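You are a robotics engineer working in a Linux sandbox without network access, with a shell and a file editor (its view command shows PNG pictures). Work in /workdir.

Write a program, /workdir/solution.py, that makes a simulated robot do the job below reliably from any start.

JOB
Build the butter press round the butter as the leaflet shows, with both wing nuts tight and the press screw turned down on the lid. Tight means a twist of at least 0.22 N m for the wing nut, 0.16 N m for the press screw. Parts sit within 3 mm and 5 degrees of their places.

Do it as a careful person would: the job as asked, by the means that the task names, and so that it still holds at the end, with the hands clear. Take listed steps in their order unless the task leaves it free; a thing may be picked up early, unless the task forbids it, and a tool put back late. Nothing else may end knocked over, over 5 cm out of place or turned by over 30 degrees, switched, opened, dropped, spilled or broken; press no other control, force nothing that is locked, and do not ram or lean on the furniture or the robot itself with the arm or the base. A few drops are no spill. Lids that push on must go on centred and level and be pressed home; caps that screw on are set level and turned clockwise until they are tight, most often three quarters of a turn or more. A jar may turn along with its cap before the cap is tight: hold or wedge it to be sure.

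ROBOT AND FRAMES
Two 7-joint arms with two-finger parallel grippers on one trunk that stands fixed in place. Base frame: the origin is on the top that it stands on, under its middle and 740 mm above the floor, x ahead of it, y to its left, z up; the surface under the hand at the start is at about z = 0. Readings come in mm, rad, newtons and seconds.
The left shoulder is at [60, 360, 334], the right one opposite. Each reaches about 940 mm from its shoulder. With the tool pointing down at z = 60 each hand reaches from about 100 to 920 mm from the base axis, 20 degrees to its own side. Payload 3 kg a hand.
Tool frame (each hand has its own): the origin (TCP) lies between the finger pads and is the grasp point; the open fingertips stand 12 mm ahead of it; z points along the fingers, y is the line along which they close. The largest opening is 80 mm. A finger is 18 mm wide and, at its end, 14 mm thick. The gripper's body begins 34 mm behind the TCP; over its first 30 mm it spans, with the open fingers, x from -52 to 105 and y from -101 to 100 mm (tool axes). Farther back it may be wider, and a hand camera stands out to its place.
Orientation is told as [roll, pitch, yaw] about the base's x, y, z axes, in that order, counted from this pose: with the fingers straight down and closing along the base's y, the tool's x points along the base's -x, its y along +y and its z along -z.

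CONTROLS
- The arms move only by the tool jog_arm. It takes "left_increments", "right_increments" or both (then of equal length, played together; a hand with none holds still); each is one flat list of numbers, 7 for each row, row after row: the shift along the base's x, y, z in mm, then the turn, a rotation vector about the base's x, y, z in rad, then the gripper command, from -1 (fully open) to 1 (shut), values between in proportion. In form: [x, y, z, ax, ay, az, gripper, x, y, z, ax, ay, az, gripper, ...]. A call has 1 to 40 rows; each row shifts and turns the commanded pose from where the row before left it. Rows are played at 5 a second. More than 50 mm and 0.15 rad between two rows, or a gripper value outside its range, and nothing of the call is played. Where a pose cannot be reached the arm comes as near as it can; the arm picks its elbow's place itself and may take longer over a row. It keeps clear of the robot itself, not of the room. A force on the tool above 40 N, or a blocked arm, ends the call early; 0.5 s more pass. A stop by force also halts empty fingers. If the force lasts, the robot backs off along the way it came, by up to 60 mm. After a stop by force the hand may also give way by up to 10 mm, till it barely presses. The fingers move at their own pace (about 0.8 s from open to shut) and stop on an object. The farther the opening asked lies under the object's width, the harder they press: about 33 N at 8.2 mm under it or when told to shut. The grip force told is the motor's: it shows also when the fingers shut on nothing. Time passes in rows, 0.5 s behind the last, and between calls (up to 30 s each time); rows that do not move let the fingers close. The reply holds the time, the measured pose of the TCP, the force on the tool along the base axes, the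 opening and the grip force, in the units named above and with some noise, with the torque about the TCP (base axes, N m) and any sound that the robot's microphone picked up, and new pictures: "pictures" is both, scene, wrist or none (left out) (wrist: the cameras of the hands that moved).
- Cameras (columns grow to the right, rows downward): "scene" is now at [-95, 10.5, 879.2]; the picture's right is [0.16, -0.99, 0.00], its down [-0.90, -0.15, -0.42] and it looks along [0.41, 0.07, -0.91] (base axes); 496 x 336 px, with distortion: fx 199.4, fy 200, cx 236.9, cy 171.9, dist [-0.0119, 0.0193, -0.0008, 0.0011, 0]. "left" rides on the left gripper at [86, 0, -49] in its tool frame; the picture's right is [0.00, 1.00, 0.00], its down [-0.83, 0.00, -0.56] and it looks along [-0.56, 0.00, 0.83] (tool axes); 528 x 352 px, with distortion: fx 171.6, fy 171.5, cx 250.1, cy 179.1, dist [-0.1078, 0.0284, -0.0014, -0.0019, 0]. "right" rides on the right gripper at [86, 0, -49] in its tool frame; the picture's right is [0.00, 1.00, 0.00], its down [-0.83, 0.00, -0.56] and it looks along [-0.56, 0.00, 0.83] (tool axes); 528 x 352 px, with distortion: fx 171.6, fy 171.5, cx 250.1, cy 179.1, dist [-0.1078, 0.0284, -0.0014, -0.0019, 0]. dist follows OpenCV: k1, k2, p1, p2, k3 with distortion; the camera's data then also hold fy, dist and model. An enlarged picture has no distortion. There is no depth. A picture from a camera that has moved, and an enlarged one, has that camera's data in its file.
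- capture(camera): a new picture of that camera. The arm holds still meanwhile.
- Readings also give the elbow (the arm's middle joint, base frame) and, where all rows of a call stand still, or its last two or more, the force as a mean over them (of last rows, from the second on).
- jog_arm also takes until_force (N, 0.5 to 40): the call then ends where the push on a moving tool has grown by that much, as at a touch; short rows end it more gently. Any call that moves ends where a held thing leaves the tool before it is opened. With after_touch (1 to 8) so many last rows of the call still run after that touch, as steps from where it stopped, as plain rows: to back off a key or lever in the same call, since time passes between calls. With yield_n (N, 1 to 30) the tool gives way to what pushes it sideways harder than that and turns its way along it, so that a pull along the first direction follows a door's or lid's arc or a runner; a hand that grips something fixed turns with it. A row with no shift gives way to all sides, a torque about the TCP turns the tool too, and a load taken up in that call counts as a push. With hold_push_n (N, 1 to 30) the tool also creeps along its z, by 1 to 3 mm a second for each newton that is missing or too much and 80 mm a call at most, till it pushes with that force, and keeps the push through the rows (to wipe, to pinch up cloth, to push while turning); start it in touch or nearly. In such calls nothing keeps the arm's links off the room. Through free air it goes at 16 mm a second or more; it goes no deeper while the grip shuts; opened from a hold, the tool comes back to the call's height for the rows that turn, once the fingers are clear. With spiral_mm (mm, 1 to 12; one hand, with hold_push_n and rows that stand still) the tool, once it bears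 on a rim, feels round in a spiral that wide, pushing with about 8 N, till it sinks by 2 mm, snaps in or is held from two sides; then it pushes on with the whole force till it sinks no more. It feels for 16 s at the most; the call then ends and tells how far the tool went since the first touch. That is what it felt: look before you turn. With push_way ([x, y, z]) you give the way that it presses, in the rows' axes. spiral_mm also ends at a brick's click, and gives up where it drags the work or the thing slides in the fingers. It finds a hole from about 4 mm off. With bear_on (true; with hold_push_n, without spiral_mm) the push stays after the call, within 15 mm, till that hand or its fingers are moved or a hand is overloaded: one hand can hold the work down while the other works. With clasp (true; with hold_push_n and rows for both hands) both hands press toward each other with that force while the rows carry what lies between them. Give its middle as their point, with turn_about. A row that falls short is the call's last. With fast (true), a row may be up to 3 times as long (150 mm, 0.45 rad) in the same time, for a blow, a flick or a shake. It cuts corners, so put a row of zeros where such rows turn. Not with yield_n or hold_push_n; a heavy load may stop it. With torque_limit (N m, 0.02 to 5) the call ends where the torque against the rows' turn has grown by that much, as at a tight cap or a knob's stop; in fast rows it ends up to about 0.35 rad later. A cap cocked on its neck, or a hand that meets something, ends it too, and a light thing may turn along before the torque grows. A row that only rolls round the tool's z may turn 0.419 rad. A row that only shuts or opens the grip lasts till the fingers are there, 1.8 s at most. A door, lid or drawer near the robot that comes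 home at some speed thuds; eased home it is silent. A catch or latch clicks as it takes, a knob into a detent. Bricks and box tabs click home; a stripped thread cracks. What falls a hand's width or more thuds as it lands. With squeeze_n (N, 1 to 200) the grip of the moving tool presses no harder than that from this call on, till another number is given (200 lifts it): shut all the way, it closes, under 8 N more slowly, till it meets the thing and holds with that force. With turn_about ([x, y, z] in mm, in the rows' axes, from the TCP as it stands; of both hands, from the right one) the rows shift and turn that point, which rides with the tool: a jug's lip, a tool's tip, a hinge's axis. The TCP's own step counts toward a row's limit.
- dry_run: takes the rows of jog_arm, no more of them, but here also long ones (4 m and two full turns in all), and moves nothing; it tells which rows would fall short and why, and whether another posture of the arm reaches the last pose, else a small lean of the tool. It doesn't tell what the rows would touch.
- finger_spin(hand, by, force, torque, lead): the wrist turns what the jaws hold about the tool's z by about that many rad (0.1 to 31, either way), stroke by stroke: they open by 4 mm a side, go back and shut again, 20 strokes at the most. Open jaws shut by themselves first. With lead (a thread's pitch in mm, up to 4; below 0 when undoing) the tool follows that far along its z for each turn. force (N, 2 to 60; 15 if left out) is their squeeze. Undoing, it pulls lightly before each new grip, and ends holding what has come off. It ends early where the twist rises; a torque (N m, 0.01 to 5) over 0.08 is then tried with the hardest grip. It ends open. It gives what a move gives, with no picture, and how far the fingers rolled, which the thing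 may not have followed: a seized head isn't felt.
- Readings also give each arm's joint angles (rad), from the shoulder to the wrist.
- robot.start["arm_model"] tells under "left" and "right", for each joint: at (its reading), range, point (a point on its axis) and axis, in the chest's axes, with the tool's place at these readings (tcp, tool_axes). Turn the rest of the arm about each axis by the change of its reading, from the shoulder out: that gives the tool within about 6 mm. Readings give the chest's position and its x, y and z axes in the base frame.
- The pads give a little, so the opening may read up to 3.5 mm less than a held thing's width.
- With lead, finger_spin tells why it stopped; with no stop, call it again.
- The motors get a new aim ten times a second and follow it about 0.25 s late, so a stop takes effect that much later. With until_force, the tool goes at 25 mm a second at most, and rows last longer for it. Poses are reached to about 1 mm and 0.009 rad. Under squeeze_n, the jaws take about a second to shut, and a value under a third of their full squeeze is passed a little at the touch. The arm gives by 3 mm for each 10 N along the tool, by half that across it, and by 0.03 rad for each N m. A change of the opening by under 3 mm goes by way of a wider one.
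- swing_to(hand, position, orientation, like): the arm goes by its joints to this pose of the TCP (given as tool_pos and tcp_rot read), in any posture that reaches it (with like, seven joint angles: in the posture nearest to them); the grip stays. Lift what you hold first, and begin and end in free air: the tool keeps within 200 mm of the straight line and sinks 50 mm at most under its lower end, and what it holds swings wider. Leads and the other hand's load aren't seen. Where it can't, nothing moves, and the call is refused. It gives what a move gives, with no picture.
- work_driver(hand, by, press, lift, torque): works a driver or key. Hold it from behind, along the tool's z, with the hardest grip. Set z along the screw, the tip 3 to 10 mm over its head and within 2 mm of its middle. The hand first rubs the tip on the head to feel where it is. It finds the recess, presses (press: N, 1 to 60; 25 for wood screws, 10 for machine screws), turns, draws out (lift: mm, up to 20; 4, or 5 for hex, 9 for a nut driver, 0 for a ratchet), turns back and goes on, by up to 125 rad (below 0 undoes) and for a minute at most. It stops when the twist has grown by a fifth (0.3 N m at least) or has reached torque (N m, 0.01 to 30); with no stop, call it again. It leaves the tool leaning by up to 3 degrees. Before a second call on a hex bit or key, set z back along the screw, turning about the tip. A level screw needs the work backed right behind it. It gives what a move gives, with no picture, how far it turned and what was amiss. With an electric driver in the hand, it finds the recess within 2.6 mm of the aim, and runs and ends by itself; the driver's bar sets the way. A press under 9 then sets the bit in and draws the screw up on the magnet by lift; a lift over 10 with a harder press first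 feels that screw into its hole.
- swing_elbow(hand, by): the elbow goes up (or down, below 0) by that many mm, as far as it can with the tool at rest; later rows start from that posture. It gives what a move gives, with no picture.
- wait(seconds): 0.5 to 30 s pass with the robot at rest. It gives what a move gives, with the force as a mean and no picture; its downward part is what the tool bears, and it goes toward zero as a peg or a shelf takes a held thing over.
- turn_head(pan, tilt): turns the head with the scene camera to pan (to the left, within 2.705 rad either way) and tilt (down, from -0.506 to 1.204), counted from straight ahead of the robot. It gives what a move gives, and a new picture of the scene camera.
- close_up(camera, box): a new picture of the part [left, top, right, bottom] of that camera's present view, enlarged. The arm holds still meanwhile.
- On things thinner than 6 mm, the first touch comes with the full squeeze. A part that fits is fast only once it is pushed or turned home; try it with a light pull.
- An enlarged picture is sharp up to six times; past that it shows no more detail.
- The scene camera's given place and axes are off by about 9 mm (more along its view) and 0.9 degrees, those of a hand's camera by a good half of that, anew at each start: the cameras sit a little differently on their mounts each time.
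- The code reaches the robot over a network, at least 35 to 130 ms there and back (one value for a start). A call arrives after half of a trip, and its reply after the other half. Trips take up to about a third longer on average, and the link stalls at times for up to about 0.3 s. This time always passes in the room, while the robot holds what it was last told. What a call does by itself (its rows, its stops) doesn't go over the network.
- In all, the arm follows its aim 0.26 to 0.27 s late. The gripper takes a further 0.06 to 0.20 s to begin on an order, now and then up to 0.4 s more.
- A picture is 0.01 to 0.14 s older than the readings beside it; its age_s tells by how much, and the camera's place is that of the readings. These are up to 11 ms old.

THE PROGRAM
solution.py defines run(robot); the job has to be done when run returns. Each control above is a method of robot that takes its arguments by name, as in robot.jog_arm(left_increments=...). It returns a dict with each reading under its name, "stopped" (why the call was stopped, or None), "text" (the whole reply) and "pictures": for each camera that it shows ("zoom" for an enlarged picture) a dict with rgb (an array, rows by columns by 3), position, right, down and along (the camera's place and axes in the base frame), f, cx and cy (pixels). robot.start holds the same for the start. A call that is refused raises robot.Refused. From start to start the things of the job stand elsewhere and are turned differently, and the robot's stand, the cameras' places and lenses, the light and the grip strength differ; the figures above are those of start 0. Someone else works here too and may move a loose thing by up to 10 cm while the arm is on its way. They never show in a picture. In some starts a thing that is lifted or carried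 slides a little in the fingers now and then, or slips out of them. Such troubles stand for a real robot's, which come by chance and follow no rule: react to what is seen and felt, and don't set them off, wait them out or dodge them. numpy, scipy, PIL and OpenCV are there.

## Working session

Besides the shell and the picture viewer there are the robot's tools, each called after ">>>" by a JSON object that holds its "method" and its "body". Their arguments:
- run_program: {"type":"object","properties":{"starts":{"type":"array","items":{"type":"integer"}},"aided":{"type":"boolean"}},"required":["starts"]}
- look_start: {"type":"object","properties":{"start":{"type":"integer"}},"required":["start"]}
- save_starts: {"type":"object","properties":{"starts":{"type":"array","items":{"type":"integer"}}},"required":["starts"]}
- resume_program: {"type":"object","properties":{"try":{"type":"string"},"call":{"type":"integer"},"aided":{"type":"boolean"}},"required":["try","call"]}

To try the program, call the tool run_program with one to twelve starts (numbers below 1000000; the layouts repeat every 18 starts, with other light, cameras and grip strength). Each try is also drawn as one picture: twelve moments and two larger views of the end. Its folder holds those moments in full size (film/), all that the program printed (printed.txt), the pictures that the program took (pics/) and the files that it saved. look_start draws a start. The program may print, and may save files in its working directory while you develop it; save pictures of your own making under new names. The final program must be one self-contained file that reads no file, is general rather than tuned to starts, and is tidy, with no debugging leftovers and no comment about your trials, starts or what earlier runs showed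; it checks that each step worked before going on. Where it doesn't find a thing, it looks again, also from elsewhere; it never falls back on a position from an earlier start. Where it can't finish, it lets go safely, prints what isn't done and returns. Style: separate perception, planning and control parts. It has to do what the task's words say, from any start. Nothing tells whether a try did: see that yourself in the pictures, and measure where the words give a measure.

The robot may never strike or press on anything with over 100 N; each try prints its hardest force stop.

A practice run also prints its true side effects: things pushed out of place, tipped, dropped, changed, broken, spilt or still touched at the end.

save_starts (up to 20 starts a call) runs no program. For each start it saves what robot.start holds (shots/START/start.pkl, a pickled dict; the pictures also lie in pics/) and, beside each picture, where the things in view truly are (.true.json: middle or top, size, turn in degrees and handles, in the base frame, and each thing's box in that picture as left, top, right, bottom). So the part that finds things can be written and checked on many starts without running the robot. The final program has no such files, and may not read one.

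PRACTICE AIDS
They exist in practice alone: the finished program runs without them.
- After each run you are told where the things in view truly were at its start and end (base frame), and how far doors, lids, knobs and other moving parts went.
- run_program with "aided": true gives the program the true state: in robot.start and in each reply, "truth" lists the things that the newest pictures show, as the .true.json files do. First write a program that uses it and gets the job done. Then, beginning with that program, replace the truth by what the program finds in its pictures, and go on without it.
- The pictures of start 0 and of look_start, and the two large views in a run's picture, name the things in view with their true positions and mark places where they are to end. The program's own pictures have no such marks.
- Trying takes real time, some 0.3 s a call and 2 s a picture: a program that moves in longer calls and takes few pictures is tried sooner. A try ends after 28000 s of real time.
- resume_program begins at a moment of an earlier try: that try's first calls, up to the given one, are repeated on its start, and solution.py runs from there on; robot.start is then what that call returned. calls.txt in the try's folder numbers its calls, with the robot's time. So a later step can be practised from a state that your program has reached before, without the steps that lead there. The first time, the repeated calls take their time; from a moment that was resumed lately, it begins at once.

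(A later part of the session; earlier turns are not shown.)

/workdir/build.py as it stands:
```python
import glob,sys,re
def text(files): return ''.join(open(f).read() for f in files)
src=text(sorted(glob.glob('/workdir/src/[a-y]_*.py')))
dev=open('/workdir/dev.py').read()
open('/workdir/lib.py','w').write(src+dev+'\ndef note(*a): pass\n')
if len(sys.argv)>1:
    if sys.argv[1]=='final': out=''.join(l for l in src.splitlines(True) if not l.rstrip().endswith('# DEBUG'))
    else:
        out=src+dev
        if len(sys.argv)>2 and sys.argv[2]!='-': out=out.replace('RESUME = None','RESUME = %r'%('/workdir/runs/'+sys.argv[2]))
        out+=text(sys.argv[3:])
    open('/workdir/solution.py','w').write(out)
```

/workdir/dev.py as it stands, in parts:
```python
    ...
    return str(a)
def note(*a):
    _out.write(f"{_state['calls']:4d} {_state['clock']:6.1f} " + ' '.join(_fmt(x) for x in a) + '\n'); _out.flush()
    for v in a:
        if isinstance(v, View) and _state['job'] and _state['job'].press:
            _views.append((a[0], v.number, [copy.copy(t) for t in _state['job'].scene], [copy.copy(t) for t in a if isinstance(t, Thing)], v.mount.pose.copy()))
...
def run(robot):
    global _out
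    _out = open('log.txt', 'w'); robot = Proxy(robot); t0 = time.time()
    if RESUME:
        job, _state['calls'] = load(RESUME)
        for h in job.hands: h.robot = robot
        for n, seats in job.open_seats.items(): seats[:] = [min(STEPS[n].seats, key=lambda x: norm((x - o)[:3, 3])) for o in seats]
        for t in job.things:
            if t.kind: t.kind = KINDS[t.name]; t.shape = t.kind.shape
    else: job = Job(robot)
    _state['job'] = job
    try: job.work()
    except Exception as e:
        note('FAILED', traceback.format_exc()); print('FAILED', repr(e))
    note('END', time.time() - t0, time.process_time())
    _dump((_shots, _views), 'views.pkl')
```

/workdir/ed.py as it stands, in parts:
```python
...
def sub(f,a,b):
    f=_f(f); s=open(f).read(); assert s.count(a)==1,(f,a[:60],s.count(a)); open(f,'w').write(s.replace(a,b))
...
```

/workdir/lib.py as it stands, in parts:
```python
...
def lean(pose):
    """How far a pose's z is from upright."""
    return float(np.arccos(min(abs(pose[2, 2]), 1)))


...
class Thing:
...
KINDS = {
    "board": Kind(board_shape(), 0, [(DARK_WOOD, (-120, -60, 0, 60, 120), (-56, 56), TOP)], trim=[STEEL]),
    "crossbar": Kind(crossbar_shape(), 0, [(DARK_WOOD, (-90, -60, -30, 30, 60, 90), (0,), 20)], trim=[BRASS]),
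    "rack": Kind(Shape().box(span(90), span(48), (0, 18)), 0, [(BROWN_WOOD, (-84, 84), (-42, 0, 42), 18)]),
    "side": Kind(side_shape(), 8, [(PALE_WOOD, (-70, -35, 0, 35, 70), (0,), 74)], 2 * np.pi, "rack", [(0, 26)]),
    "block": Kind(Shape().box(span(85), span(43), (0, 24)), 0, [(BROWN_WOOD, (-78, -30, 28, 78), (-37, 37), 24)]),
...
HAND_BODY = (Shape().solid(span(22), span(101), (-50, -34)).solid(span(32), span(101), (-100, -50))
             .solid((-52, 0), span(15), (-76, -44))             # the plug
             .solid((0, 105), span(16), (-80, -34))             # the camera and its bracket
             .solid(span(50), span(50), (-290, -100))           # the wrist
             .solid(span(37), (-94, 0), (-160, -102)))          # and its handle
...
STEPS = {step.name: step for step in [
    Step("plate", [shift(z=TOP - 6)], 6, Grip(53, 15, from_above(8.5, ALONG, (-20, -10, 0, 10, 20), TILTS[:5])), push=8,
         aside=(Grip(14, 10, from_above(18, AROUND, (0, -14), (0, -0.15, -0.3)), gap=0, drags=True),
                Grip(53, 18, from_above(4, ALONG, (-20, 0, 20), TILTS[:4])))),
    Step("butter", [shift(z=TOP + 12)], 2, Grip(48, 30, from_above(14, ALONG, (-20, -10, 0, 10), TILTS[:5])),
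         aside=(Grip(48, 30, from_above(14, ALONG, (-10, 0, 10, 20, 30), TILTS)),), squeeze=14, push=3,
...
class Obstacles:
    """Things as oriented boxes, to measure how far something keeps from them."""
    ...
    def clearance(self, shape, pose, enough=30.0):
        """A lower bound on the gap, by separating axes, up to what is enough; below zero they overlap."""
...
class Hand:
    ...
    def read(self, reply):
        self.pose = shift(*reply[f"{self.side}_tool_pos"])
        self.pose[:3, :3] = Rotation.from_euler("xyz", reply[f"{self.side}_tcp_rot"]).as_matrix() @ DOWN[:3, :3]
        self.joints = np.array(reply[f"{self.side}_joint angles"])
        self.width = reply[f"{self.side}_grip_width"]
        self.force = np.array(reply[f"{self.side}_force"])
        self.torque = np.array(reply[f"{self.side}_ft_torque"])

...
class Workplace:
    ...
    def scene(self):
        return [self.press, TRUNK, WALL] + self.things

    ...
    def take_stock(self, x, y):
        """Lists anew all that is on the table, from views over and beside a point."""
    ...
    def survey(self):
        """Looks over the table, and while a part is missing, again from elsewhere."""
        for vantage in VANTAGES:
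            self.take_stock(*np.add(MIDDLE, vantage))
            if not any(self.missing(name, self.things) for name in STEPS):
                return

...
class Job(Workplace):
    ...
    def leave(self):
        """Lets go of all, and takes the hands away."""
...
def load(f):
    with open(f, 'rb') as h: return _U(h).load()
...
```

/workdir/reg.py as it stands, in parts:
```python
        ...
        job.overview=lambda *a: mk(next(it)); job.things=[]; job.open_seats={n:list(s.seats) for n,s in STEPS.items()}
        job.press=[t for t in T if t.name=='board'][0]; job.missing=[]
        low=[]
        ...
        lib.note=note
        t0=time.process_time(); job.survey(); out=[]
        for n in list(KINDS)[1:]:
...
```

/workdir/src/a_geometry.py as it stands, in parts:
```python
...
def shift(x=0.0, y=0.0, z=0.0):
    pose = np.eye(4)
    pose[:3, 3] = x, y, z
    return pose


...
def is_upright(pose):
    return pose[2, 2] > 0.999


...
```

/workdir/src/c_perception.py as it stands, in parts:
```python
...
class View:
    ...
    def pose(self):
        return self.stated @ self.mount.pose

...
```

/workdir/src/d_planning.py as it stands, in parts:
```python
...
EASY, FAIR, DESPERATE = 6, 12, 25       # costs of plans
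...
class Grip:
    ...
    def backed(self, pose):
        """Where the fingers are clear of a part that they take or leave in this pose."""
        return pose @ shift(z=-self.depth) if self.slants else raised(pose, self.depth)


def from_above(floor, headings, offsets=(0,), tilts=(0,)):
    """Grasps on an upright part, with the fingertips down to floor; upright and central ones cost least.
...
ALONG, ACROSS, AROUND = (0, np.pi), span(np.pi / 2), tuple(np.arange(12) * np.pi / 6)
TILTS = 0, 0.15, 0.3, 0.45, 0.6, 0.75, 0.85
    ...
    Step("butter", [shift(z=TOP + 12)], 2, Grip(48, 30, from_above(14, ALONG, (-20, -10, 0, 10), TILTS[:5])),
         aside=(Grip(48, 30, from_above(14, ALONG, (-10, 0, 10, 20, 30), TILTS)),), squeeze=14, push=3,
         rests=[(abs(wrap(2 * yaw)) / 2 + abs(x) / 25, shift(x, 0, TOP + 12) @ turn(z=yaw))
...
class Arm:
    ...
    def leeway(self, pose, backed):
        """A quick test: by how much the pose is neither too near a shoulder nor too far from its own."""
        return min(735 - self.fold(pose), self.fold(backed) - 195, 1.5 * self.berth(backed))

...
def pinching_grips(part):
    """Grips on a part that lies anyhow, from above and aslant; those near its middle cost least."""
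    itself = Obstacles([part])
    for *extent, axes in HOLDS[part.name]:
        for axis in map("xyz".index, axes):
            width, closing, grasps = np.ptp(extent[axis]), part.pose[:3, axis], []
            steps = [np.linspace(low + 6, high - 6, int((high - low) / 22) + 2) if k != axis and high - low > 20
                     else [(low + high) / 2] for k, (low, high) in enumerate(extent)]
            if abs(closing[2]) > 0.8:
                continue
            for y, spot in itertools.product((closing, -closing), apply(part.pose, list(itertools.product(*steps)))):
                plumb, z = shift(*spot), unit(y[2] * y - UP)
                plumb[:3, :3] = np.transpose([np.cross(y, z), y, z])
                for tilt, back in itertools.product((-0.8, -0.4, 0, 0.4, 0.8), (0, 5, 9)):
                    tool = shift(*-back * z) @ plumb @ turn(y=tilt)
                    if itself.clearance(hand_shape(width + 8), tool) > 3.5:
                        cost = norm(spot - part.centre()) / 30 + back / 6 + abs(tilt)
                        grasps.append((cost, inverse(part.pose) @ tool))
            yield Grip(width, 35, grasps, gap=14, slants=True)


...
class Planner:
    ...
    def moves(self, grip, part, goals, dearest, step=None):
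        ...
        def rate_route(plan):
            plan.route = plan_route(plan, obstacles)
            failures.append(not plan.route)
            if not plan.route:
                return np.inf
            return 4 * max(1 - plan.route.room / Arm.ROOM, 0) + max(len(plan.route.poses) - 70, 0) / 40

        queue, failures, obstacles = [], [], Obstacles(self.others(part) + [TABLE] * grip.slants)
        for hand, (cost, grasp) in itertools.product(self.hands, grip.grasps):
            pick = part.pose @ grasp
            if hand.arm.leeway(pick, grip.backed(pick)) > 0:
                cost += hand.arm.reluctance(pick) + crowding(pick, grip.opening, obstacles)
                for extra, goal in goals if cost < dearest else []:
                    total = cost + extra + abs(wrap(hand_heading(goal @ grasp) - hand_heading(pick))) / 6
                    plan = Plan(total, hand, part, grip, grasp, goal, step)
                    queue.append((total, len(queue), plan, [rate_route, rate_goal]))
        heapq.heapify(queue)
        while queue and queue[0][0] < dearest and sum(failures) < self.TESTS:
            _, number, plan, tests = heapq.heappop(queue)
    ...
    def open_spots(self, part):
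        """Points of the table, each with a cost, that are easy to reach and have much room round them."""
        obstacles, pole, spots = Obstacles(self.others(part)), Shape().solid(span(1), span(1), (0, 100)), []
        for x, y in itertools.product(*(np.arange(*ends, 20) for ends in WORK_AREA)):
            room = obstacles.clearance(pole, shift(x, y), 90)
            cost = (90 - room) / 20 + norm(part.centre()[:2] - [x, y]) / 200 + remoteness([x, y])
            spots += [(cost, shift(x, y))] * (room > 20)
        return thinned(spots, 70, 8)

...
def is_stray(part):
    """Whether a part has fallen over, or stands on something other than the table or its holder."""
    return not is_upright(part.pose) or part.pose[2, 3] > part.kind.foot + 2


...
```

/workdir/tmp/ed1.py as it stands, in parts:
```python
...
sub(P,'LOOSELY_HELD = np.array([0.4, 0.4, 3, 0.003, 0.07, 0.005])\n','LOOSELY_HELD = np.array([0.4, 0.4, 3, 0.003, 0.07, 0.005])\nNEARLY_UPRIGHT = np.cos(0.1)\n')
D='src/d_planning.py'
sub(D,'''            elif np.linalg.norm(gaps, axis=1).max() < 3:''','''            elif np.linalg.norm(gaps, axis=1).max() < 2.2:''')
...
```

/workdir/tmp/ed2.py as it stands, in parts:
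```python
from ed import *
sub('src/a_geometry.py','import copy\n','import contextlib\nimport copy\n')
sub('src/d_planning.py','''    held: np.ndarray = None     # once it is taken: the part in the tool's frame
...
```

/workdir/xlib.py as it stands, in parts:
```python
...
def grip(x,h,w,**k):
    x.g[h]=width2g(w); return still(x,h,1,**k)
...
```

```bash
cd /workdir && cat ed.py && python - <<'E'
s=open('/workdir/dev.py').read()
s=s.replace('''print('FAILED', repr(e))
''','''print('FAILED', repr(e))
    job.leave()
''').replace('''def note(*a):
''','''def note(*a):
    if a[0] in ('refine',): return
''')
open('/workdir/dev.py','w').write(s)
E
cat > reg_fix.txt <<'E'
E
rm reg_fix.txt
python - <<'E'
s=open('/workdir/reg.py').read()
s=s.replace("job.missing=[]","job.lost={}; job.built=[]; job.search=lambda *a: None").replace("job.survey()","job.take_stock(336,60)")
open('/workdir/reg.py','w').write(s)
E
python build.py dev && (timeout 570 ./py reg.py 0 2 > tmp/o1.txt 2>&1 & timeout 570 ./py reg.py 1 2 > tmp/o2.txt 2>&1; wait); cat tmp/o1.txt tmp/o2.txt | sort | grep -E "MISS|err|Err|cl \[" | cut -c1-200; cat tmp/o1.txt tmp/o2.txt | wc -l;  cat tmp/o1.txt tmp/o2.txt | grep -o -E "[a-z]+\*?:0\.[0-9]+" | sort | tr '\n' ' '
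```

```text
def _f(f): return f if '/' in f else '/workdir/src/'+f+('' if f.endswith('.py') else '.py')
def sub(f,a,b):
    f=_f(f); s=open(f).read(); assert s.count(a)==1,(f,a[:60],s.count(a)); open(f,'w').write(s.replace(a,b))
def between(f,a,b,new):
    f=_f(f); s=open(f).read(); assert s.count(a)==1,(f,a[:60],s.count(a)); i=s.index(a); j=len(s) if b is None else s.index(b,i+1)
    open(f,'w').write(s[:i]+new+s[j:])
025_start100 16s nut err [ -0.  -0. -17.] | low screw:0.42 | cl
025_start105 14s | low screw:0.57 | cl [565, -122]
030_start125 13s | low screw:0.51 butter:0.53 | cl [565, 269]
031_start13 14s | low screw:0.50 | cl [563, -129]
031_start3 14s | low | cl [565, -168]
031_start5 14s | low screw:0.54 | cl [559, -128]
38
butter:0.46 butter:0.46 butter:0.53 butter:0.53 butter:0.56 butter:0.57 butter:0.58 butter:0.59 clamp*:0.58 crossbar*:0.56 dish*:0.59 dish*:0.59 dish*:0.59 rack*:0.58 rack*:0.59 rack*:0.59 rack*:0.59 rack*:0.59 screw:0.35 screw:0.40 screw:0.42 screw:0.43 screw:0.44 screw:0.44 screw:0.48 screw:0.49 screw:0.49 screw:0.49 screw:0.49 screw:0.50 screw:0.51 screw:0.51 screw:0.51 screw:0.52 screw:0.54 screw:0.54 screw:0.56 screw:0.56 screw:0.56 screw:0.56 screw:0.57 screw:0.57 screw:0.57 screw:0.58 screw:0.58 screw:0.60 
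```

>>> {"method": "run_program", "body": {"starts": [110,114,119,120,122,123,124,113,115,111], "aided": true}}

```text
start 110: the program ran to its end; ended at 1051 s after 525 calls; force stops 0; side effects: none; picture: runs/032_start110/film.png
truly, at the start (base frame, mm): press board middle [278.0, 52.0, 79.0], turned -89.0 degrees; pattern plate middle [269.0, 290.0, 9.0], turned -98.0 degrees; butter block middle [241.0, 462.0, 24.0], turned -66.0 degrees; long mould side middle [414.0, 376.0, 45.0], turned -99.0 degrees; short mould end middle [470.0, -197.0, 40.0], turned -65.0 degrees; brass clamp middle [345.0, -125.0, 18.0], turned -82.0 degrees; long mould side middle [466.0, 369.0, 45.0], turned -99.0 degrees; short mould end middle [495.0, -252.0, 40.0], turned -65.0 degrees; brass clamp middle [185.0, -158.0, 18.0], turned -64.0 degrees; pressing lid middle [353.0, -243.0, 17.0], turned -97.0 degrees; crossbar middle [432.0, 101.0, 11.0], turned -68.0 degrees; wing nut middle [186.0, -235.0, 11.0], turned -86.0 degrees; wing nut middle [328.0, -360.0, 11.0], turned -83.0 degrees; press screw middle [519.0, -305.0, 44.0], turned -65.0 degrees; holding block middle [495.0, -252.0, 12.0], turned -65.0 degrees; grooved block middle [440.0, 372.0, 9.0], turned -99.0 degrees
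truly, at the end (base frame, mm): press board middle [278.0, 52.0, 79.0], turned -89.0 degrees; pattern plate middle [279.0, 52.0, 31.0], turned -89.0 degrees; butter block middle [278.0, 52.0, 60.0], turned -89.0 degrees; long mould side middle [244.0, 51.0, 55.0], turned -89.0 degrees; short mould end middle [280.0, -5.0, 60.0], turned -89.0 degrees; brass clamp middle [280.0, -18.0, 82.0], turned -89.0 degrees; long mould side middle [313.0, 52.0, 55.0], turned 91.0 degrees; short mould end middle [277.0, 108.0, 60.0], turned 91.0 degrees; brass clamp middle [277.0, 122.0, 82.0], turned -89.0 degrees; pressing lid middle [278.0, 51.0, 97.0], turned -89.0 degrees; crossbar middle [278.0, 51.0, 137.0], turned -89.0 degrees; wing nut middle [280.0, -56.0, 157.0], turned -66.0 degrees; wing nut middle [277.0, 160.0, 157.0], turned -69.0 degrees; press screw middle [278.0, 51.0, 150.0], turned -37.0 degrees

start 114: the program ran to its end; ended at 148 s after 63 calls; force stops 0; side effects: none; picture: runs/032_start114/film.png
truly, at the start (base frame, mm): press board middle [309.0, 47.0, 79.0], turned -103.0 degrees; pattern plate middle [275.0, 315.0, 9.0], turned -112.0 degrees; butter block middle [280.0, 465.0, 24.0], turned -99.0 degrees; long mould side middle [404.0, 392.0, 45.0], turned -96.0 degrees; short mould end middle [449.0, -144.0, 40.0], turned -95.0 degrees; brass clamp middle [273.0, -125.0, 18.0], turned -95.0 degrees; long mould side middle [456.0, 387.0, 45.0], turned -96.0 degrees; short mould end middle [444.0, -204.0, 40.0], turned -95.0 degrees; brass clamp middle [250.0, -164.0, 18.0], turned -90.0 degrees; pressing lid middle [343.0, -242.0, 17.0], turned -84.0 degrees; crossbar middle [462.0, 57.0, 11.0], turned -95.0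 degrees; wing nut middle [140.0, -168.0, 11.0], turned -127.0 degrees; wing nut middle [390.0, -337.0, 11.0], turned -93.0 degrees; press screw middle [439.0, -262.0, 44.0], turned -95.0 degrees; grooved block middle [430.0, 389.0, 9.0], turned -96.0 degrees; leaflet middle [622.0, -7.0, 133.0], turned -87.0 degrees
truly, at the end (base frame, mm): press board middle [309.0, 47.0, 79.0], turned -103.0 degrees; pattern plate middle [309.0, 47.0, 31.0], turned 78.0 degrees; butter block middle [280.0, 465.0, 24.0], turned -99.0 degrees; long mould side middle [404.0, 392.0, 45.0], turned -96.0 degrees; short mould end middle [449.0, -144.0, 40.0], turned -95.0 degrees; brass clamp middle [273.0, -125.0, 18.0], turned -95.0 degrees; long mould side middle [456.0, 387.0, 45.0], turned -96.0 degrees; short mould end middle [444.0, -204.0, 40.0], turned -95.0 degrees; brass clamp middle [250.0, -164.0, 18.0], turned -90.0 degrees; pressing lid middle [343.0, -242.0, 17.0], turned -84.0 degrees; crossbar middle [462.0, 57.0, 11.0], turned -95.0 degrees; wing nut middle [140.0, -168.0, 11.0], turned -127.0 degrees; wing nut middle [390.0, -337.0, 11.0], turned -93.0 degrees; press screw middle [439.0, -262.0, 44.0], turned -95.0 degrees
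FAILED TypeError("can't multiply sequence by non-int of type 'numpy.bool'")

start 119: the program ran to its end; ended at 165 s after 75 calls; force stops 0; side effects: none; picture: runs/032_start119/film.png
truly, at the start (base frame, mm): press board middle [312.0, 38.0, 79.0], turned -88.0 degrees; pattern plate middle [162.0, 231.0, 9.0], turned -111.0 degrees; butter block middle [245.0, 459.0, 24.0], turned -77.0 degrees; long mould side middle [427.0, 371.0, 45.0], turned -72.0 degrees; short mould end middle [461.0, -213.0, 40.0], turned -87.0 degrees; brass clamp middle [277.0, -131.0, 18.0], turned -90.0 degrees; long mould side middle [477.0, 387.0, 45.0], turned -72.0 degrees; short mould end middle [464.0, -273.0, 40.0], turned -87.0 degrees; brass clamp middle [313.0, -192.0, 18.0], turned -90.0 degrees; pressing lid middle [338.0, -288.0, 17.0], turned -93.0 degrees; crossbar middle [464.0, 110.0, 11.0], turned -92.0 degrees; wing nut middle [211.0, -275.0, 11.0], turned -102.0 degrees; wing nut middle [271.0, -340.0, 11.0], turned -86.0 degrees; press screw middle [467.0, -331.0, 44.0], turned -87.0 degrees; leaflet middle [638.0, 70.0, 133.0], turned -90.0 degrees; holding block middle [464.0, -273.0, 12.0], turned -87.0 degrees
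truly, at the end (base frame, mm): press board middle [312.0, 38.0, 79.0], turned -88.0 degrees; pattern plate middle [313.0, 38.0, 31.0], turned -88.0 degrees; butter block middle [245.0, 459.0, 24.0], turned -77.0 degrees; long mould side middle [427.0, 371.0, 45.0], turned -72.0 degrees; short mould end middle [461.0, -213.0, 40.0], turned -87.0 degrees; brass clamp middle [277.0, -131.0, 18.0], turned -90.0 degrees; long mould side middle [477.0, 387.0, 45.0], turned -72.0 degrees; short mould end middle [464.0, -273.0, 40.0], turned -87.0 degrees; brass clamp middle [313.0, -192.0, 18.0], turned -90.0 degrees; pressing lid middle [338.0, -288.0, 17.0], turned -93.0 degrees; crossbar middle [464.0, 110.0, 11.0], turned -92.0 degrees; wing nut middle [211.0, -275.0, 11.0], turned -102.0 degrees; wing nut middle [271.0, -340.0, 11.0], turned -86.0 degrees; press screw middle [467.0, -331.0, 44.0], turned -87.0 degrees
FAILED TypeError("can't multiply sequence by non-int of type 'numpy.bool'")

start 120: the program ran to its end; ended at 584 s after 261 calls; force stops 0; side effects: none; picture: runs/032_start120/film.png
truly, at the start (base frame, mm): press board middle [271.0, 67.0, 79.0], turned -104.0 degrees; pattern plate middle [215.0, 288.0, 9.0], turned -128.0 degrees; butter block middle [239.0, 474.0, 24.0], turned -73.0 degrees; long mould side middle [413.0, 338.0, 45.0], turned -110.0 degrees; short mould end middle [474.0, -168.0, 40.0], turned -100.0 degrees; brass clamp middle [216.0, -133.0, 18.0], turned -98.0 degrees; long mould side middle [461.0, 320.0, 45.0], turned -110.0 degrees; short mould end middle [464.0, -228.0, 40.0], turned -100.0 degrees; brass clamp middle [183.0, -180.0, 18.0], turned -95.0 degrees; pressing lid middle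 [319.0, -257.0, 17.0], turned -86.0 degrees; crossbar middle [455.0, 80.0, 11.0], turned -101.0 degrees; wing nut middle [157.0, -242.0, 11.0], turned -96.0 degrees; wing nut middle [340.0, -354.0, 11.0], turned -79.0 degrees; press screw middle [454.0, -285.0, 44.0], turned -100.0 degrees; grooved block middle [437.0, 329.0, 9.0], turned -110.0 degrees; holding block middle [464.0, -228.0, 12.0], turned -100.0 degrees
truly, at the end (base frame, mm): press board middle [271.0, 67.0, 79.0], turned -104.0 degrees; pattern plate middle [271.0, 67.0, 31.0], turned -104.0 degrees; butter block middle [240.0, 472.0, 24.0], turned -73.0 degrees; long mould side middle [413.0, 338.0, 45.0], turned -110.0 degrees; short mould end middle [474.0, -168.0, 40.0], turned -100.0 degrees; brass clamp middle [216.0, -133.0, 18.0], turned -98.0 degrees; long mould side middle [461.0, 320.0, 45.0], turned -110.0 degrees; short mould end middle [464.0, -228.0, 40.0], turned -100.0 degrees; brass clamp middle [183.0, -180.0, 18.0], turned -95.0 degrees; pressing lid middle [319.0, -257.0, 17.0], turned -86.0 degrees; crossbar middle [455.0, 80.0, 11.0], turned -101.0 degrees; wing nut middle [157.0, -242.0, 11.0], turned -96.0 degrees; wing nut middle [340.0, -354.0, 11.0], turned -79.0 degrees; press screw middle [454.0, -285.0, 44.0], turned -100.0 degrees
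Trouble: the plate is not where it was.
Trouble: the fingers met something beside the butter.
Trouble: the fingers met something beside the butter.
Trouble: the fingers met something beside the butter.
Trouble: the fingers met something beside the butter.
Trouble: the fingers met something beside the butter.
FAILED Trouble('the fingers met something beside the butter')

start 122: the program ran to its end; ended at 176 s after 77 calls; force stops 0; side effects: none; picture: runs/032_start122/film.png
truly, at the start (base frame, mm): press board middle [301.0, 50.0, 79.0], turned -71.0 degrees; pattern plate middle [179.0, 279.0, 9.0], turned -115.0 degrees; butter block middle [258.0, 458.0, 24.0], turned -112.0 degrees; long mould side middle [401.0, 424.0, 45.0], turned -102.0 degrees; short mould end middle [463.0, -210.0, 40.0], turned -87.0 degrees; brass clamp middle [298.0, -132.0, 18.0], turned -99.0 degrees; long mould side middle [452.0, 413.0, 45.0], turned -102.0 degrees; short mould end middle [466.0, -270.0, 40.0], turned -87.0 degrees; brass clamp middle [256.0, -190.0, 18.0], turned -86.0 degrees; pressing lid middle [326.0, -280.0, 17.0], turned -90.0 degrees; crossbar middle [470.0, -11.0, 11.0], turned -87.0 degrees; wing nut middle [196.0, -140.0, 11.0], turned -113.0 degrees; wing nut middle [167.0, -223.0, 11.0], turned -54.0 degrees; press screw middle [469.0, -328.0, 44.0], turned -87.0 degrees; grooved block middle [426.0, 419.0, 9.0], turned -102.0 degrees; leaflet middle [619.0, 70.0, 133.0], turned -87.0 degrees
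truly, at the end (base frame, mm): press board middle [301.0, 50.0, 79.0], turned -71.0 degrees; pattern plate middle [300.0, 50.0, 31.0], turned -71.0 degrees; butter block middle [258.0, 458.0, 24.0], turned -112.0 degrees; long mould side middle [401.0, 424.0, 45.0], turned -102.0 degrees; short mould end middle [463.0, -210.0, 40.0], turned -87.0 degrees; brass clamp middle [298.0, -132.0, 18.0], turned -99.0 degrees; long mould side middle [452.0, 413.0, 45.0], turned -102.0 degrees; short mould end middle [466.0, -270.0, 40.0], turned -87.0 degrees; brass clamp middle [256.0, -190.0, 18.0], turned -86.0 degrees; pressing lid middle [326.0, -280.0, 17.0], turned -90.0 degrees; crossbar middle [470.0, -11.0, 11.0], turned -87.0 degrees; wing nut middle [196.0, -140.0, 11.0], turned -113.0 degrees; wing nut middle [167.0, -223.0, 11.0], turned -54.0 degrees; press screw middle [469.0, -328.0, 44.0], turned -87.0 degrees
FAILED TypeError("can't multiply sequence by non-int of type 'numpy.bool'")

start 123: the program ran to its end; ended at 1084 s after 557 calls; force stops 0; side effects: none; picture: runs/032_start123/film.png
truly, at the start (base frame, mm): press board middle [294.0, 45.0, 79.0], turned -88.0 degrees; pattern plate middle [193.0, 299.0, 9.0], turned -68.0 degrees; butter block middle [298.0, 456.0, 24.0], turned -96.0 degrees; long mould side middle [399.0, 377.0, 45.0], turned -87.0 degrees; short mould end middle [472.0, -157.0, 40.0], turned -99.0 degrees; brass clamp middle [339.0, -139.0, 18.0], turned -85.0 degrees; long mould side middle [451.0, 380.0, 45.0], turned -87.0 degrees; short mould end middle [462.0, -216.0, 40.0], turned -99.0 degrees; brass clamp middle [228.0, -187.0, 18.0], turned -102.0 degrees; pressing lid middle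 [348.0, -255.0, 17.0], turned -96.0 degrees; crossbar middle [457.0, 143.0, 11.0], turned -94.0 degrees; wing nut middle [150.0, -245.0, 11.0], turned -105.0 degrees; wing nut middle [259.0, -333.0, 11.0], turned -82.0 degrees; press screw middle [453.0, -274.0, 44.0], turned -99.0 degrees; grooved block middle [425.0, 379.0, 9.0], turned -87.0 degrees; leaflet middle [638.0, 70.0, 133.0], turned -90.0 degrees
truly, at the end (base frame, mm): press board middle [293.0, 45.0, 79.0], turned -88.0 degrees; long mould side middle [328.0, 46.0, 55.0], turned 92.0 degrees; short mould end middle [292.0, 102.0, 60.0], turned -88.0 degrees; brass clamp middle [296.0, -25.0, 82.0], turned -88.0 degrees; long mould side middle [259.0, 44.0, 55.0], turned -88.0 degrees; short mould end middle [295.0, -12.0, 60.0], turned -88.0 degrees; brass clamp middle [291.0, 116.0, 82.0], turned -88.0 degrees; pressing lid middle [293.0, 45.0, 97.0], turned -88.0 degrees; crossbar middle [293.0, 44.0, 137.0], turned -88.0 degrees; wing nut middle [297.0, -63.0, 157.0], turned -157.0 degrees; wing nut middle [289.0, 153.0, 157.0], turned -102.0 degrees; press screw middle [293.0, 44.0, 150.0], turned -84.0 degrees

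start 124: the program ran to its end; ended at 172 s after 74 calls; force stops 0; side effects: none; picture: runs/032_start124/film.png
truly, at the start (base frame, mm): press board middle [283.0, 49.0, 79.0], turned -65.0 degrees; pattern plate middle [242.0, 287.0, 9.0], turned -100.0 degrees; butter block middle [243.0, 478.0, 24.0], turned -121.0 degrees; long mould side middle [388.0, 319.0, 45.0], turned -94.0 degrees; short mould end middle [469.0, -199.0, 40.0], turned -74.0 degrees; brass clamp middle [263.0, -136.0, 18.0], turned -91.0 degrees; long mould side middle [439.0, 315.0, 45.0], turned -94.0 degrees; short mould end middle [486.0, -257.0, 40.0], turned -74.0 degrees; brass clamp middle [350.0, -188.0, 18.0], turned -87.0 degrees; pressing lid middle [357.0, -318.0, 17.0], turned -114.0 degrees; crossbar middle [456.0, 20.0, 11.0], turned -89.0 degrees; wing nut middle [246.0, -256.0, 11.0], turned -117.0 degrees; wing nut middle [156.0, -231.0, 11.0], turned -114.0 degrees; press screw middle [502.0, -312.0, 44.0], turned -74.0 degrees; leaflet middle [617.0, 126.0, 133.0], turned -89.0 degrees; holding block middle [486.0, -257.0, 12.0], turned -74.0 degrees
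truly, at the end (base frame, mm): press board middle [283.0, 49.0, 79.0], turned -65.0 degrees; pattern plate middle [283.0, 48.0, 31.0], turned -65.0 degrees; butter block middle [243.0, 478.0, 24.0], turned -121.0 degrees; long mould side middle [388.0, 319.0, 45.0], turned -94.0 degrees; short mould end middle [469.0, -199.0, 40.0], turned -74.0 degrees; brass clamp middle [263.0, -136.0, 18.0], turned -91.0 degrees; long mould side middle [439.0, 315.0, 45.0], turned -94.0 degrees; short mould end middle [486.0, -257.0, 40.0], turned -74.0 degrees; brass clamp middle [350.0, -188.0, 18.0], turned -87.0 degrees; pressing lid middle [357.0, -318.0, 17.0], turned -114.0 degrees; crossbar middle [456.0, 20.0, 11.0], turned -89.0 degrees; wing nut middle [246.0, -256.0, 11.0], turned -117.0 degrees; wing nut middle [156.0, -231.0, 11.0], turned -114.0 degrees; press screw middle [502.0, -312.0, 44.0], turned -74.0 degrees
FAILED TypeError("can't multiply sequence by non-int of type 'numpy.bool'")

start 113: the program ran to its end; ended at 127 s after 57 calls; force stops 0; side effects: none; picture: runs/032_start113/film.png
truly, at the start (base frame, mm): press board middle [309.0, 49.0, 79.0], turned -75.0 degrees; pattern plate middle [319.0, 280.0, 9.0], turned -92.0 degrees; butter block middle [275.0, 438.0, 24.0], turned -127.0 degrees; long mould side middle [427.0, 372.0, 45.0], turned -79.0 degrees; short mould end middle [473.0, -170.0, 40.0], turned -99.0 degrees; brass clamp middle [259.0, -121.0, 18.0], turned -84.0 degrees; long mould side middle [478.0, 381.0, 45.0], turned -79.0 degrees; short mould end middle [463.0, -229.0, 40.0], turned -99.0 degrees; brass clamp middle [290.0, -185.0, 18.0], turned -95.0 degrees; pressing lid middle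 [325.0, -303.0, 17.0], turned -76.0 degrees; crossbar middle [462.0, 98.0, 11.0], turned -83.0 degrees; wing nut middle [201.0, -203.0, 11.0], turned -86.0 degrees; wing nut middle [215.0, -337.0, 11.0], turned -104.0 degrees; press screw middle [454.0, -286.0, 44.0], turned -99.0 degrees; leaflet middle [633.0, 65.0, 133.0], turned -90.0 degrees; grooved block middle [453.0, 376.0, 9.0], turned -79.0 degrees
truly, at the end (base frame, mm): press board middle [309.0, 49.0, 79.0], turned -75.0 degrees; pattern plate middle [309.0, 50.0, 31.0], turned -75.0 degrees; butter block middle [275.0, 438.0, 24.0], turned -127.0 degrees; long mould side middle [427.0, 372.0, 45.0], turned -79.0 degrees; short mould end middle [473.0, -170.0, 40.0], turned -99.0 degrees; brass clamp middle [259.0, -121.0, 18.0], turned -84.0 degrees; long mould side middle [478.0, 381.0, 45.0], turned -79.0 degrees; short mould end middle [463.0, -229.0, 40.0], turned -99.0 degrees; brass clamp middle [290.0, -185.0, 18.0], turned -95.0 degrees; pressing lid middle [325.0, -303.0, 17.0], turned -76.0 degrees; crossbar middle [462.0, 98.0, 11.0], turned -83.0 degrees; wing nut middle [201.0, -203.0, 11.0], turned -86.0 degrees; wing nut middle [215.0, -337.0, 11.0], turned -104.0 degrees; press screw middle [454.0, -286.0, 44.0], turned -99.0 degrees
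FAILED TypeError("can't multiply sequence by non-int of type 'numpy.bool'")

start 115: the program ran to its end; ended at 175 s after 76 calls; force stops 0; side effects: none; picture: runs/032_start115/film.png
truly, at the start (base frame, mm): press board middle [338.0, 33.0, 79.0], turned -90.0 degrees; pattern plate middle [157.0, 219.0, 9.0], turned -126.0 degrees; butter block middle [230.0, 475.0, 24.0], turned -98.0 degrees; long mould side middle [421.0, 366.0, 45.0], turned -64.0 degrees; short mould end middle [473.0, -176.0, 40.0], turned -107.0 degrees; brass clamp middle [170.0, -48.0, 18.0], turned -61.0 degrees; long mould side middle [468.0, 389.0, 45.0], turned -64.0 degrees; short mould end middle [455.0, -233.0, 40.0], turned -107.0 degrees; brass clamp middle [223.0, -140.0, 18.0], turned -93.0 degrees; pressing lid middle [332.0, -206.0, 17.0], turned -101.0 degrees; crossbar middle [475.0, 35.0, 11.0], turned -94.0 degrees; wing nut middle [145.0, -147.0, 11.0], turned -95.0 degrees; wing nut middle [245.0, -358.0, 11.0], turned -73.0 degrees; press screw middle [438.0, -289.0, 44.0], turned -107.0 degrees; grooved block middle [444.0, 377.0, 9.0], turned -64.0 degrees; leaflet middle [638.0, 70.0, 133.0], turned -90.0 degrees
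truly, at the end (base frame, mm): press board middle [338.0, 33.0, 79.0], turned -90.0 degrees; pattern plate middle [338.0, 32.0, 31.0], turned 89.0 degrees; butter block middle [230.0, 475.0, 24.0], turned -98.0 degrees; long mould side middle [421.0, 366.0, 45.0], turned -64.0 degrees; short mould end middle [473.0, -176.0, 40.0], turned -107.0 degrees; brass clamp middle [170.0, -48.0, 18.0], turned -61.0 degrees; long mould side middle [468.0, 389.0, 45.0], turned -64.0 degrees; short mould end middle [455.0, -233.0, 40.0], turned -107.0 degrees; brass clamp middle [223.0, -140.0, 18.0], turned -93.0 degrees; pressing lid middle [332.0, -206.0, 17.0], turned -101.0 degrees; crossbar middle [475.0, 35.0, 11.0], turned -94.0 degrees; wing nut middle [145.0, -147.0, 11.0], turned -95.0 degrees; wing nut middle [245.0, -358.0, 11.0], turned -73.0 degrees; press screw middle [438.0, -289.0, 44.0], turned -107.0 degrees
FAILED TypeError("can't multiply sequence by non-int of type 'numpy.bool'")

start 111: the program ran to its end; ended at 139 s after 66 calls; force stops 0; side effects: none; picture: runs/032_start111/film.png
truly, at the start (base frame, mm): press board middle [322.0, 84.0, 79.0], turned -92.0 degrees; pattern plate middle [196.0, 185.0, 9.0], turned -91.0 degrees; butter block middle [276.0, 466.0, 24.0], turned -86.0 degrees; long mould side middle [417.0, 386.0, 45.0], turned -111.0 degrees; short mould end middle [450.0, -155.0, 40.0], turned -92.0 degrees; brass clamp middle [179.0, -101.0, 18.0], turned -78.0 degrees; long mould side middle [465.0, 367.0, 45.0], turned -111.0 degrees; short mould end middle [448.0, -215.0, 40.0], turned -92.0 degrees; brass clamp middle [188.0, -186.0, 18.0], turned -55.0 degrees; pressing lid middle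 [330.0, -291.0, 17.0], turned -104.0 degrees; crossbar middle [492.0, 61.0, 11.0], turned -91.0 degrees; wing nut middle [196.0, -260.0, 11.0], turned -119.0 degrees; wing nut middle [249.0, -316.0, 11.0], turned -79.0 degrees; press screw middle [447.0, -273.0, 44.0], turned -92.0 degrees; grooved block middle [441.0, 376.0, 9.0], turned -111.0 degrees; leaflet middle [629.0, 14.0, 133.0], turned -89.0 degrees
truly, at the end (base frame, mm): press board middle [322.0, 84.0, 79.0], turned -92.0 degrees; pattern plate middle [322.0, 84.0, 31.0], turned -93.0 degrees; butter block middle [276.0, 466.0, 24.0], turned -86.0 degrees; long mould side middle [417.0, 386.0, 45.0], turned -111.0 degrees; short mould end middle [450.0, -155.0, 40.0], turned -92.0 degrees; brass clamp middle [179.0, -101.0, 18.0], turned -78.0 degrees; long mould side middle [465.0, 367.0, 45.0], turned -111.0 degrees; short mould end middle [448.0, -215.0, 40.0], turned -92.0 degrees; brass clamp middle [188.0, -186.0, 18.0], turned -55.0 degrees; pressing lid middle [330.0, -291.0, 17.0], turned -104.0 degrees; crossbar middle [492.0, 61.0, 11.0], turned -91.0 degrees; wing nut middle [196.0, -260.0, 11.0], turned -119.0 degrees; wing nut middle [249.0, -316.0, 11.0], turned -79.0 degrees; press screw middle [447.0, -273.0, 44.0], turned -92.0 degrees
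FAILED TypeError("can't multiply sequence by non-int of type 'numpy.bool'")
```

```bash
cd /workdir && python - <<'E'
from ed import *
sub('src/a_geometry.py','return pose[2, 2] > 0.999','return bool(pose[2, 2] > 0.999)')
sub('src/d_planning.py','return not is_upright(part.pose) or part.pose[2, 3] > part.kind.foot + 2','return not is_upright(part.pose) or float(part.pose[2, 3]) > part.kind.foot + 2')
E
./lg 032_start120 0 260 250 | grep -v -E "still| off " | head -70
```

```text
  23   50.8 calibrated [0.84 0.84 0.82 0.83 0.79 0.81] [[-3.8 -0.20 1.99](1 5 1) [2.34 -3.5 -2.68](3 -4 -5)] <board [270.6 66.7 0.00] 75.7 err [-0.43 -0.28 0.00] -0.3 t0>
  42  105.5 plan plate right drag 4.6 [0.00 0.00 32.3] 0.30 0.79 [268.9 351.3] 
  44  109.0 close look 0.78 [-0.45 0.59] <plate [214.5 288.9 -0.00] 52.2 err [-0.52 0.89 -0.00] 0.2 t0> v44
  46  113.7 TROUBLE the plate is not where it was [[215.0 289.2 24.5]]
  61  138.2 refound screw <screw [452.6 -284.5 8.0] -100.1 err [-1.39 0.48 -1.25] -0.1 t0>
  61  138.2   suspect 0.85 [174.0 206.4 20.0]
  70  158.2 locate 0.36 0.80 <plate [172.7 204.4 -1.16] -128.1 err [-0.26 -0.61 -1.16] -0.1 t0> [-0.00 -0.01 1.00] v64 v67 v70
  77  191.5 plan plate right drag 1.95 [0.00 0.00 30.0] 0.00 0.93 [154.7 150.4] 
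  79  195.3 close look 0.81 [-0.40 0.80] <plate [172.3 205.2 -0.00] -128.1 err [-0.66 0.19 -0.00] -0.1 t0> v79
  82  203.2 dragged [0.83 0.60 0.10](5 -1 0) [-0.10 1.30 4.2] 14.0
  87  207.6 close look 0.80 [-0.70 1.53] <plate [154.9 152.5 0.00] -105.5 err [-1.12 0.52 0.00] -0.5 t0> v87
  90  216.7 plan plate right fit 1.77 [10.0 0.00 21.8] 0.15 0.10 [270.4 66.8] 
  92  220.8 close look 0.89 [-0.02 -0.70] <plate [154.9 151.8 0.00] -105.5 err [-1.14 -0.17 0.00] -0.5 t0> v92
  95  225.8 gripped 52.1 [-0.01 0.39 0.38]
  98  230.4 sight 0.84 [-0.41 0.06] [-0.19 -0.57 0.13](1 -2 -2) v98 <plate [269.5 66.3 37.8] -104.5 err [-0.48 -0.65 -0.23] 0.5 t0>
 101  235.4 insert [-0.12 -0.14 -0.14](1 -1 4) [-0.40 -0.30 0.40] [-0.04 0.05 -0.03]
 105  239.0 verify 0.80 [0.06 0.16 -0.03](-6 7 3) v105 <plate [269.9 67.1 22.0] -104.1 err [-0.99 0.15 -0.03] -0.1 t0> <board [269.9 66.9 0.00] 75.8 err [-1.11 -0.07 0.00] -0.2 t0>
 112  261.1 plan butter left carry 5.6 [10.0 -0.00 29.1] 0.85 0.14 [263.7 42.7] 
 114  264.4 close look 0.70 [1.53 -0.93] <butter [240.1 473.6 4.0] -73.0 err [1.12 -0.45 -0.50] 0.0 t0> v114
 116  268.5 met [0.05 0.61 5.8](2 -1 3) [0.30 0.80 0.30]
 116  268.5 TROUBLE the fingers met something beside the butter [[243.1 464.6 38.9]]
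 135  304.8 refound screw <screw [452.8 -284.5 8.0] -100.2 err [-1.15 0.49 -1.25] -0.2 t0>
 135  304.8   suspect 0.27 [235.0 479.0 20.0]
 145  322.4 locate 0.22 0.62 <butter [238.6 472.0 2.62] 106.9 err [-0.62 -0.89 -1.90] -0.1 t0> [0.01 0.04 1.00] v138 v141 v145
 147  338.9 plan butter left carry 5.7 [-10.0 0.00 29.1] 0.85 0.13 [264.4 42.7] 
 149  342.2 close look 0.63 [1.53 0.78] <butter [240.9 472.9 4.0] 107.3 err [0.91 -0.12 -0.50] 0.3 t0> v149
 151  346.4 met [0.12 0.77 5.4](3 -0 -2) [0.10 -0.30 -0.80]
 151  346.4 TROUBLE the fingers met something beside the butter [[244.0 464.1 38.5]]
 170  379.5 refound screw <screw [452.7 -284.7 8.0] -100.1 err [-1.35 0.31 -1.25] -0.1 t0>
 170  379.5   suspect 0.28 [235.2 479.1 20.0]
 180  397.1 locate 0.22 0.59 <butter [238.6 471.4 2.59] 106.8 err [-0.68 -1.05 -1.93] -0.2 t0> [-0.01 0.05 1.00] v173 v176 v180
 182  413.9 plan butter left carry 5.7 [-10.0 0.00 29.1] 0.85 0.13 [264.4 42.8] 
 184  417.2 close look 0.59 [1.51 0.76] <butter [240.8 472.7 4.0] 107.3 err [0.83 -0.29 -0.50] 0.3 t0> v184
 186  421.3 met [0.39 0.43 6.1](2 -1 -5) [-0.50 0.90 1.70]
 186  421.3 TROUBLE the fingers met something beside the butter [[244.2 463.6 39.2]]
 205  457.5 refound screw <screw [452.7 -284.7 8.0] -100.1 err [-1.33 0.28 -1.25] -0.1 t0>
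 205  457.5   suspect 0.27 [235.1 478.6 20.0]
 215  475.9 locate 0.21 0.64 <butter [240.0 472.0 2.36] 107.2 err [0.19 -0.13 -2.14] 0.2 t0> [0.01 0.00 1.00] v208 v211 v215
 217  492.4 plan butter left carry 5.7 [-10.0 0.00 29.1] 0.85 0.13 [264.2 42.4] 
 219  495.6 close look 0.57 [0.61 0.67] <butter [240.8 472.5 4.0] 107.8 err [0.80 0.54 -0.50] 0.8 t0> v219
 221  499.9 met [0.14 0.69 5.6](2 4 -2) [-0.40 0.10 0.40]
 221  499.9 TROUBLE the fingers met something beside the butter [[244.0 463.7 38.7]]
 240  531.1 refound screw <screw [452.7 -284.8 8.0] -100.2 err [-1.25 0.25 -1.25] -0.2 t0>
 240  531.1   suspect 0.27 [234.7 478.4 20.0]
 250  548.7 locate 0.23 0.63 <butter [239.5 471.8 2.59] -72.6 err [-0.04 -0.54 -1.92] 0.4 t0> [-0.02 -0.02 1.00] v243 v246 v250
 252  565.9 plan butter left carry 5.7 [10.0 -0.00 29.1] 0.85 0.13 [264.1 42.4] 
 254  569.1 close look 0.57 [0.77 0.76] <butter [240.7 472.2 4.0] -72.1 err [0.73 0.23 -0.50] 0.9 t0> v254
 256  573.3 met [0.79 0.69 6.1](3 -2 0) [0.50 0.30 0.90]
 256  573.3 TROUBLE the fingers met something beside the butter [[244.6 463.4 39.2]]
<run_path>.Trouble: the fingers met something beside the butter
```

```bash
cd /workdir && python build.py && cat > tmp/sc.py <<'E'
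from lib import *
import json,glob
T=json.load(open(glob.glob('shots/0/pics/*scene.true.json')[0]))
T=T if isinstance(T,list) else T['things']
print([(t['name'],t['size']) for t in T if 'butter' in t['name']])
for n,s in STEPS.items():
    it=Obstacles([Thing(n,KINDS[n].shape)])
    for g in dict.fromkeys((s.grip,)+s.aside):
        bad=sorted({(round(float(np.hypot(*p[:2,3])*np.sign(-p[:2,3]@p[:2,2]+1e-9))),round(lean(p),2),round(it.clearance(HAND_BODY,p),1)) for c,p in g.grasps if it.clearance(HAND_BODY,p)<6})
        print(n,g.width,len(g.grasps),bad)
E
./py tmp/sc.py; grep -h " plan butter" runs/02[5-9]*/log.txt runs/03*/log.txt | awk '{print $6,$8,$11}' | sort | uniq -c; for r in 110 123; do ./lg 032_start$r 0 999 200 | grep -E "TROUBLE|dragged|held|early|locate|park|END|met"; done
```

```text
[('butter block', [92.0, 48.0, 40.0])]
plate 53 50 []
plate 14 72 []
plate 53 24 []
butter 48 40 [(-20, 0.6, -0.7), (-10, 0.6, 4.9), (0, 0.6, 5.9)]
butter 48 70 [(-10, 0.6, 4.9), (-10, 0.75, -0.6), (-10, 0.85, -4.0), (0, 0.6, 5.9), (0, 0.75, 0.1), (0, 0.85, -4.0), (10, 0.75, 3.0), (10, 0.85, 1.1)]
side 14 8 []
end 13 30 []
clamp 13 50 []
clamp 13 48 [(-20, 0.75, 4.0)]
lid 24 48 []
lid 24 72 []
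crossbar 34 66 []
crossbar 24 4 []
nut 17 2 []
nut 17 14 []
nut 41 14 []
screw 40.5 4 []
      7 carry [-10.0 0.85
      1 carry [0.00 0.60
      2 carry [0.00 0.75
      2 carry [10.0 0.85
      1 carry [30.0 0.30
      1 fit [-10.0 0.00
      1 fit [-10.0 0.15
     18 fit [-10.0 0.45
      2 fit [0.00 0.45
      1 fit [10.0 0.15
      4 fit [10.0 0.30
 525 1050.8 END 1443.5 82.0
  48  122.8 dragged [-0.16 1.18 0.07](5 -1 -1) [-1.60 -0.40 7.3] 13.8
 557 1084.0 END 1504.3 76.3
```

```bash
cd /workdir && python - <<'E'
from ed import *
D='src/d_planning.py'
sub(D,'''        for hand, (cost, grasp) in itertools.product(self.hands, grip.grasps):
            pick = part.pose @ grasp
            if hand.arm.leeway(pick, grip.backed(pick)) > 0:''','''        itself = Obstacles([part])
        for hand, (cost, grasp) in itertools.product(self.hands, grip.grasps):
            pick = part.pose @ grasp
            if hand.arm.leeway(pick, grip.backed(pick)) > 0 and itself.clearance(HAND_BODY, pick) > 4.5:''')
sub(D,'from_above(14, ALONG, (-10, 0, 10, 20, 30), TILTS)','from_above(14, ALONG, (-10, 0, 10, 16, 22, 30), TILTS)')
E
./allplan 0 2 7 11 12 15 | tr '|' '\n' | grep -E "butter|:"; python build.py dev
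```

```text
0: 
 fit butter [237 472]->[291 64] l c8.5 tilt0.45 room0.00 1s 
2: 
 PINCH butter [241 462]->[280 300] l c2.0 off18 tilt0.80 room0.13 6s 
7: 
 CARRY butter [230 475]->[338 8] l c3.6 tilt0.60 room0.07 3s 
11: 
 CARRY butter [245 459]->[313 13] l c6.6 tilt0.60 room0.00 2s 
12: 
 CARRY butter [239 474]->[265 43] l c6.8 tilt0.60 room0.00 3s 
15: 
 CARRY butter [298 456]->[293 70] l c4.9 off30 tilt0.30 room0.09 1s 
```

```bash
cd /workdir && python - <<'E'
from ed import *
D='src/d_planning.py'
sub(D,'''            spots += [(cost, shift(x, y))] * (room > 20)''','''            spots += [(cost + EASY * bool(self.rests), shift(x, y))] * (room > 20)''')
E
./allplan 2 12 | tr '|' '\n' | grep -E "butter|:"; python build.py dev
```

```text
2: 
 PINCH butter [241 462]->[280 300] l c8.0 off18 tilt0.80 room0.13 5s 
12: 
 CARRY butter [239 474]->[265 43] l c6.8 tilt0.60 room0.00 3s 
```

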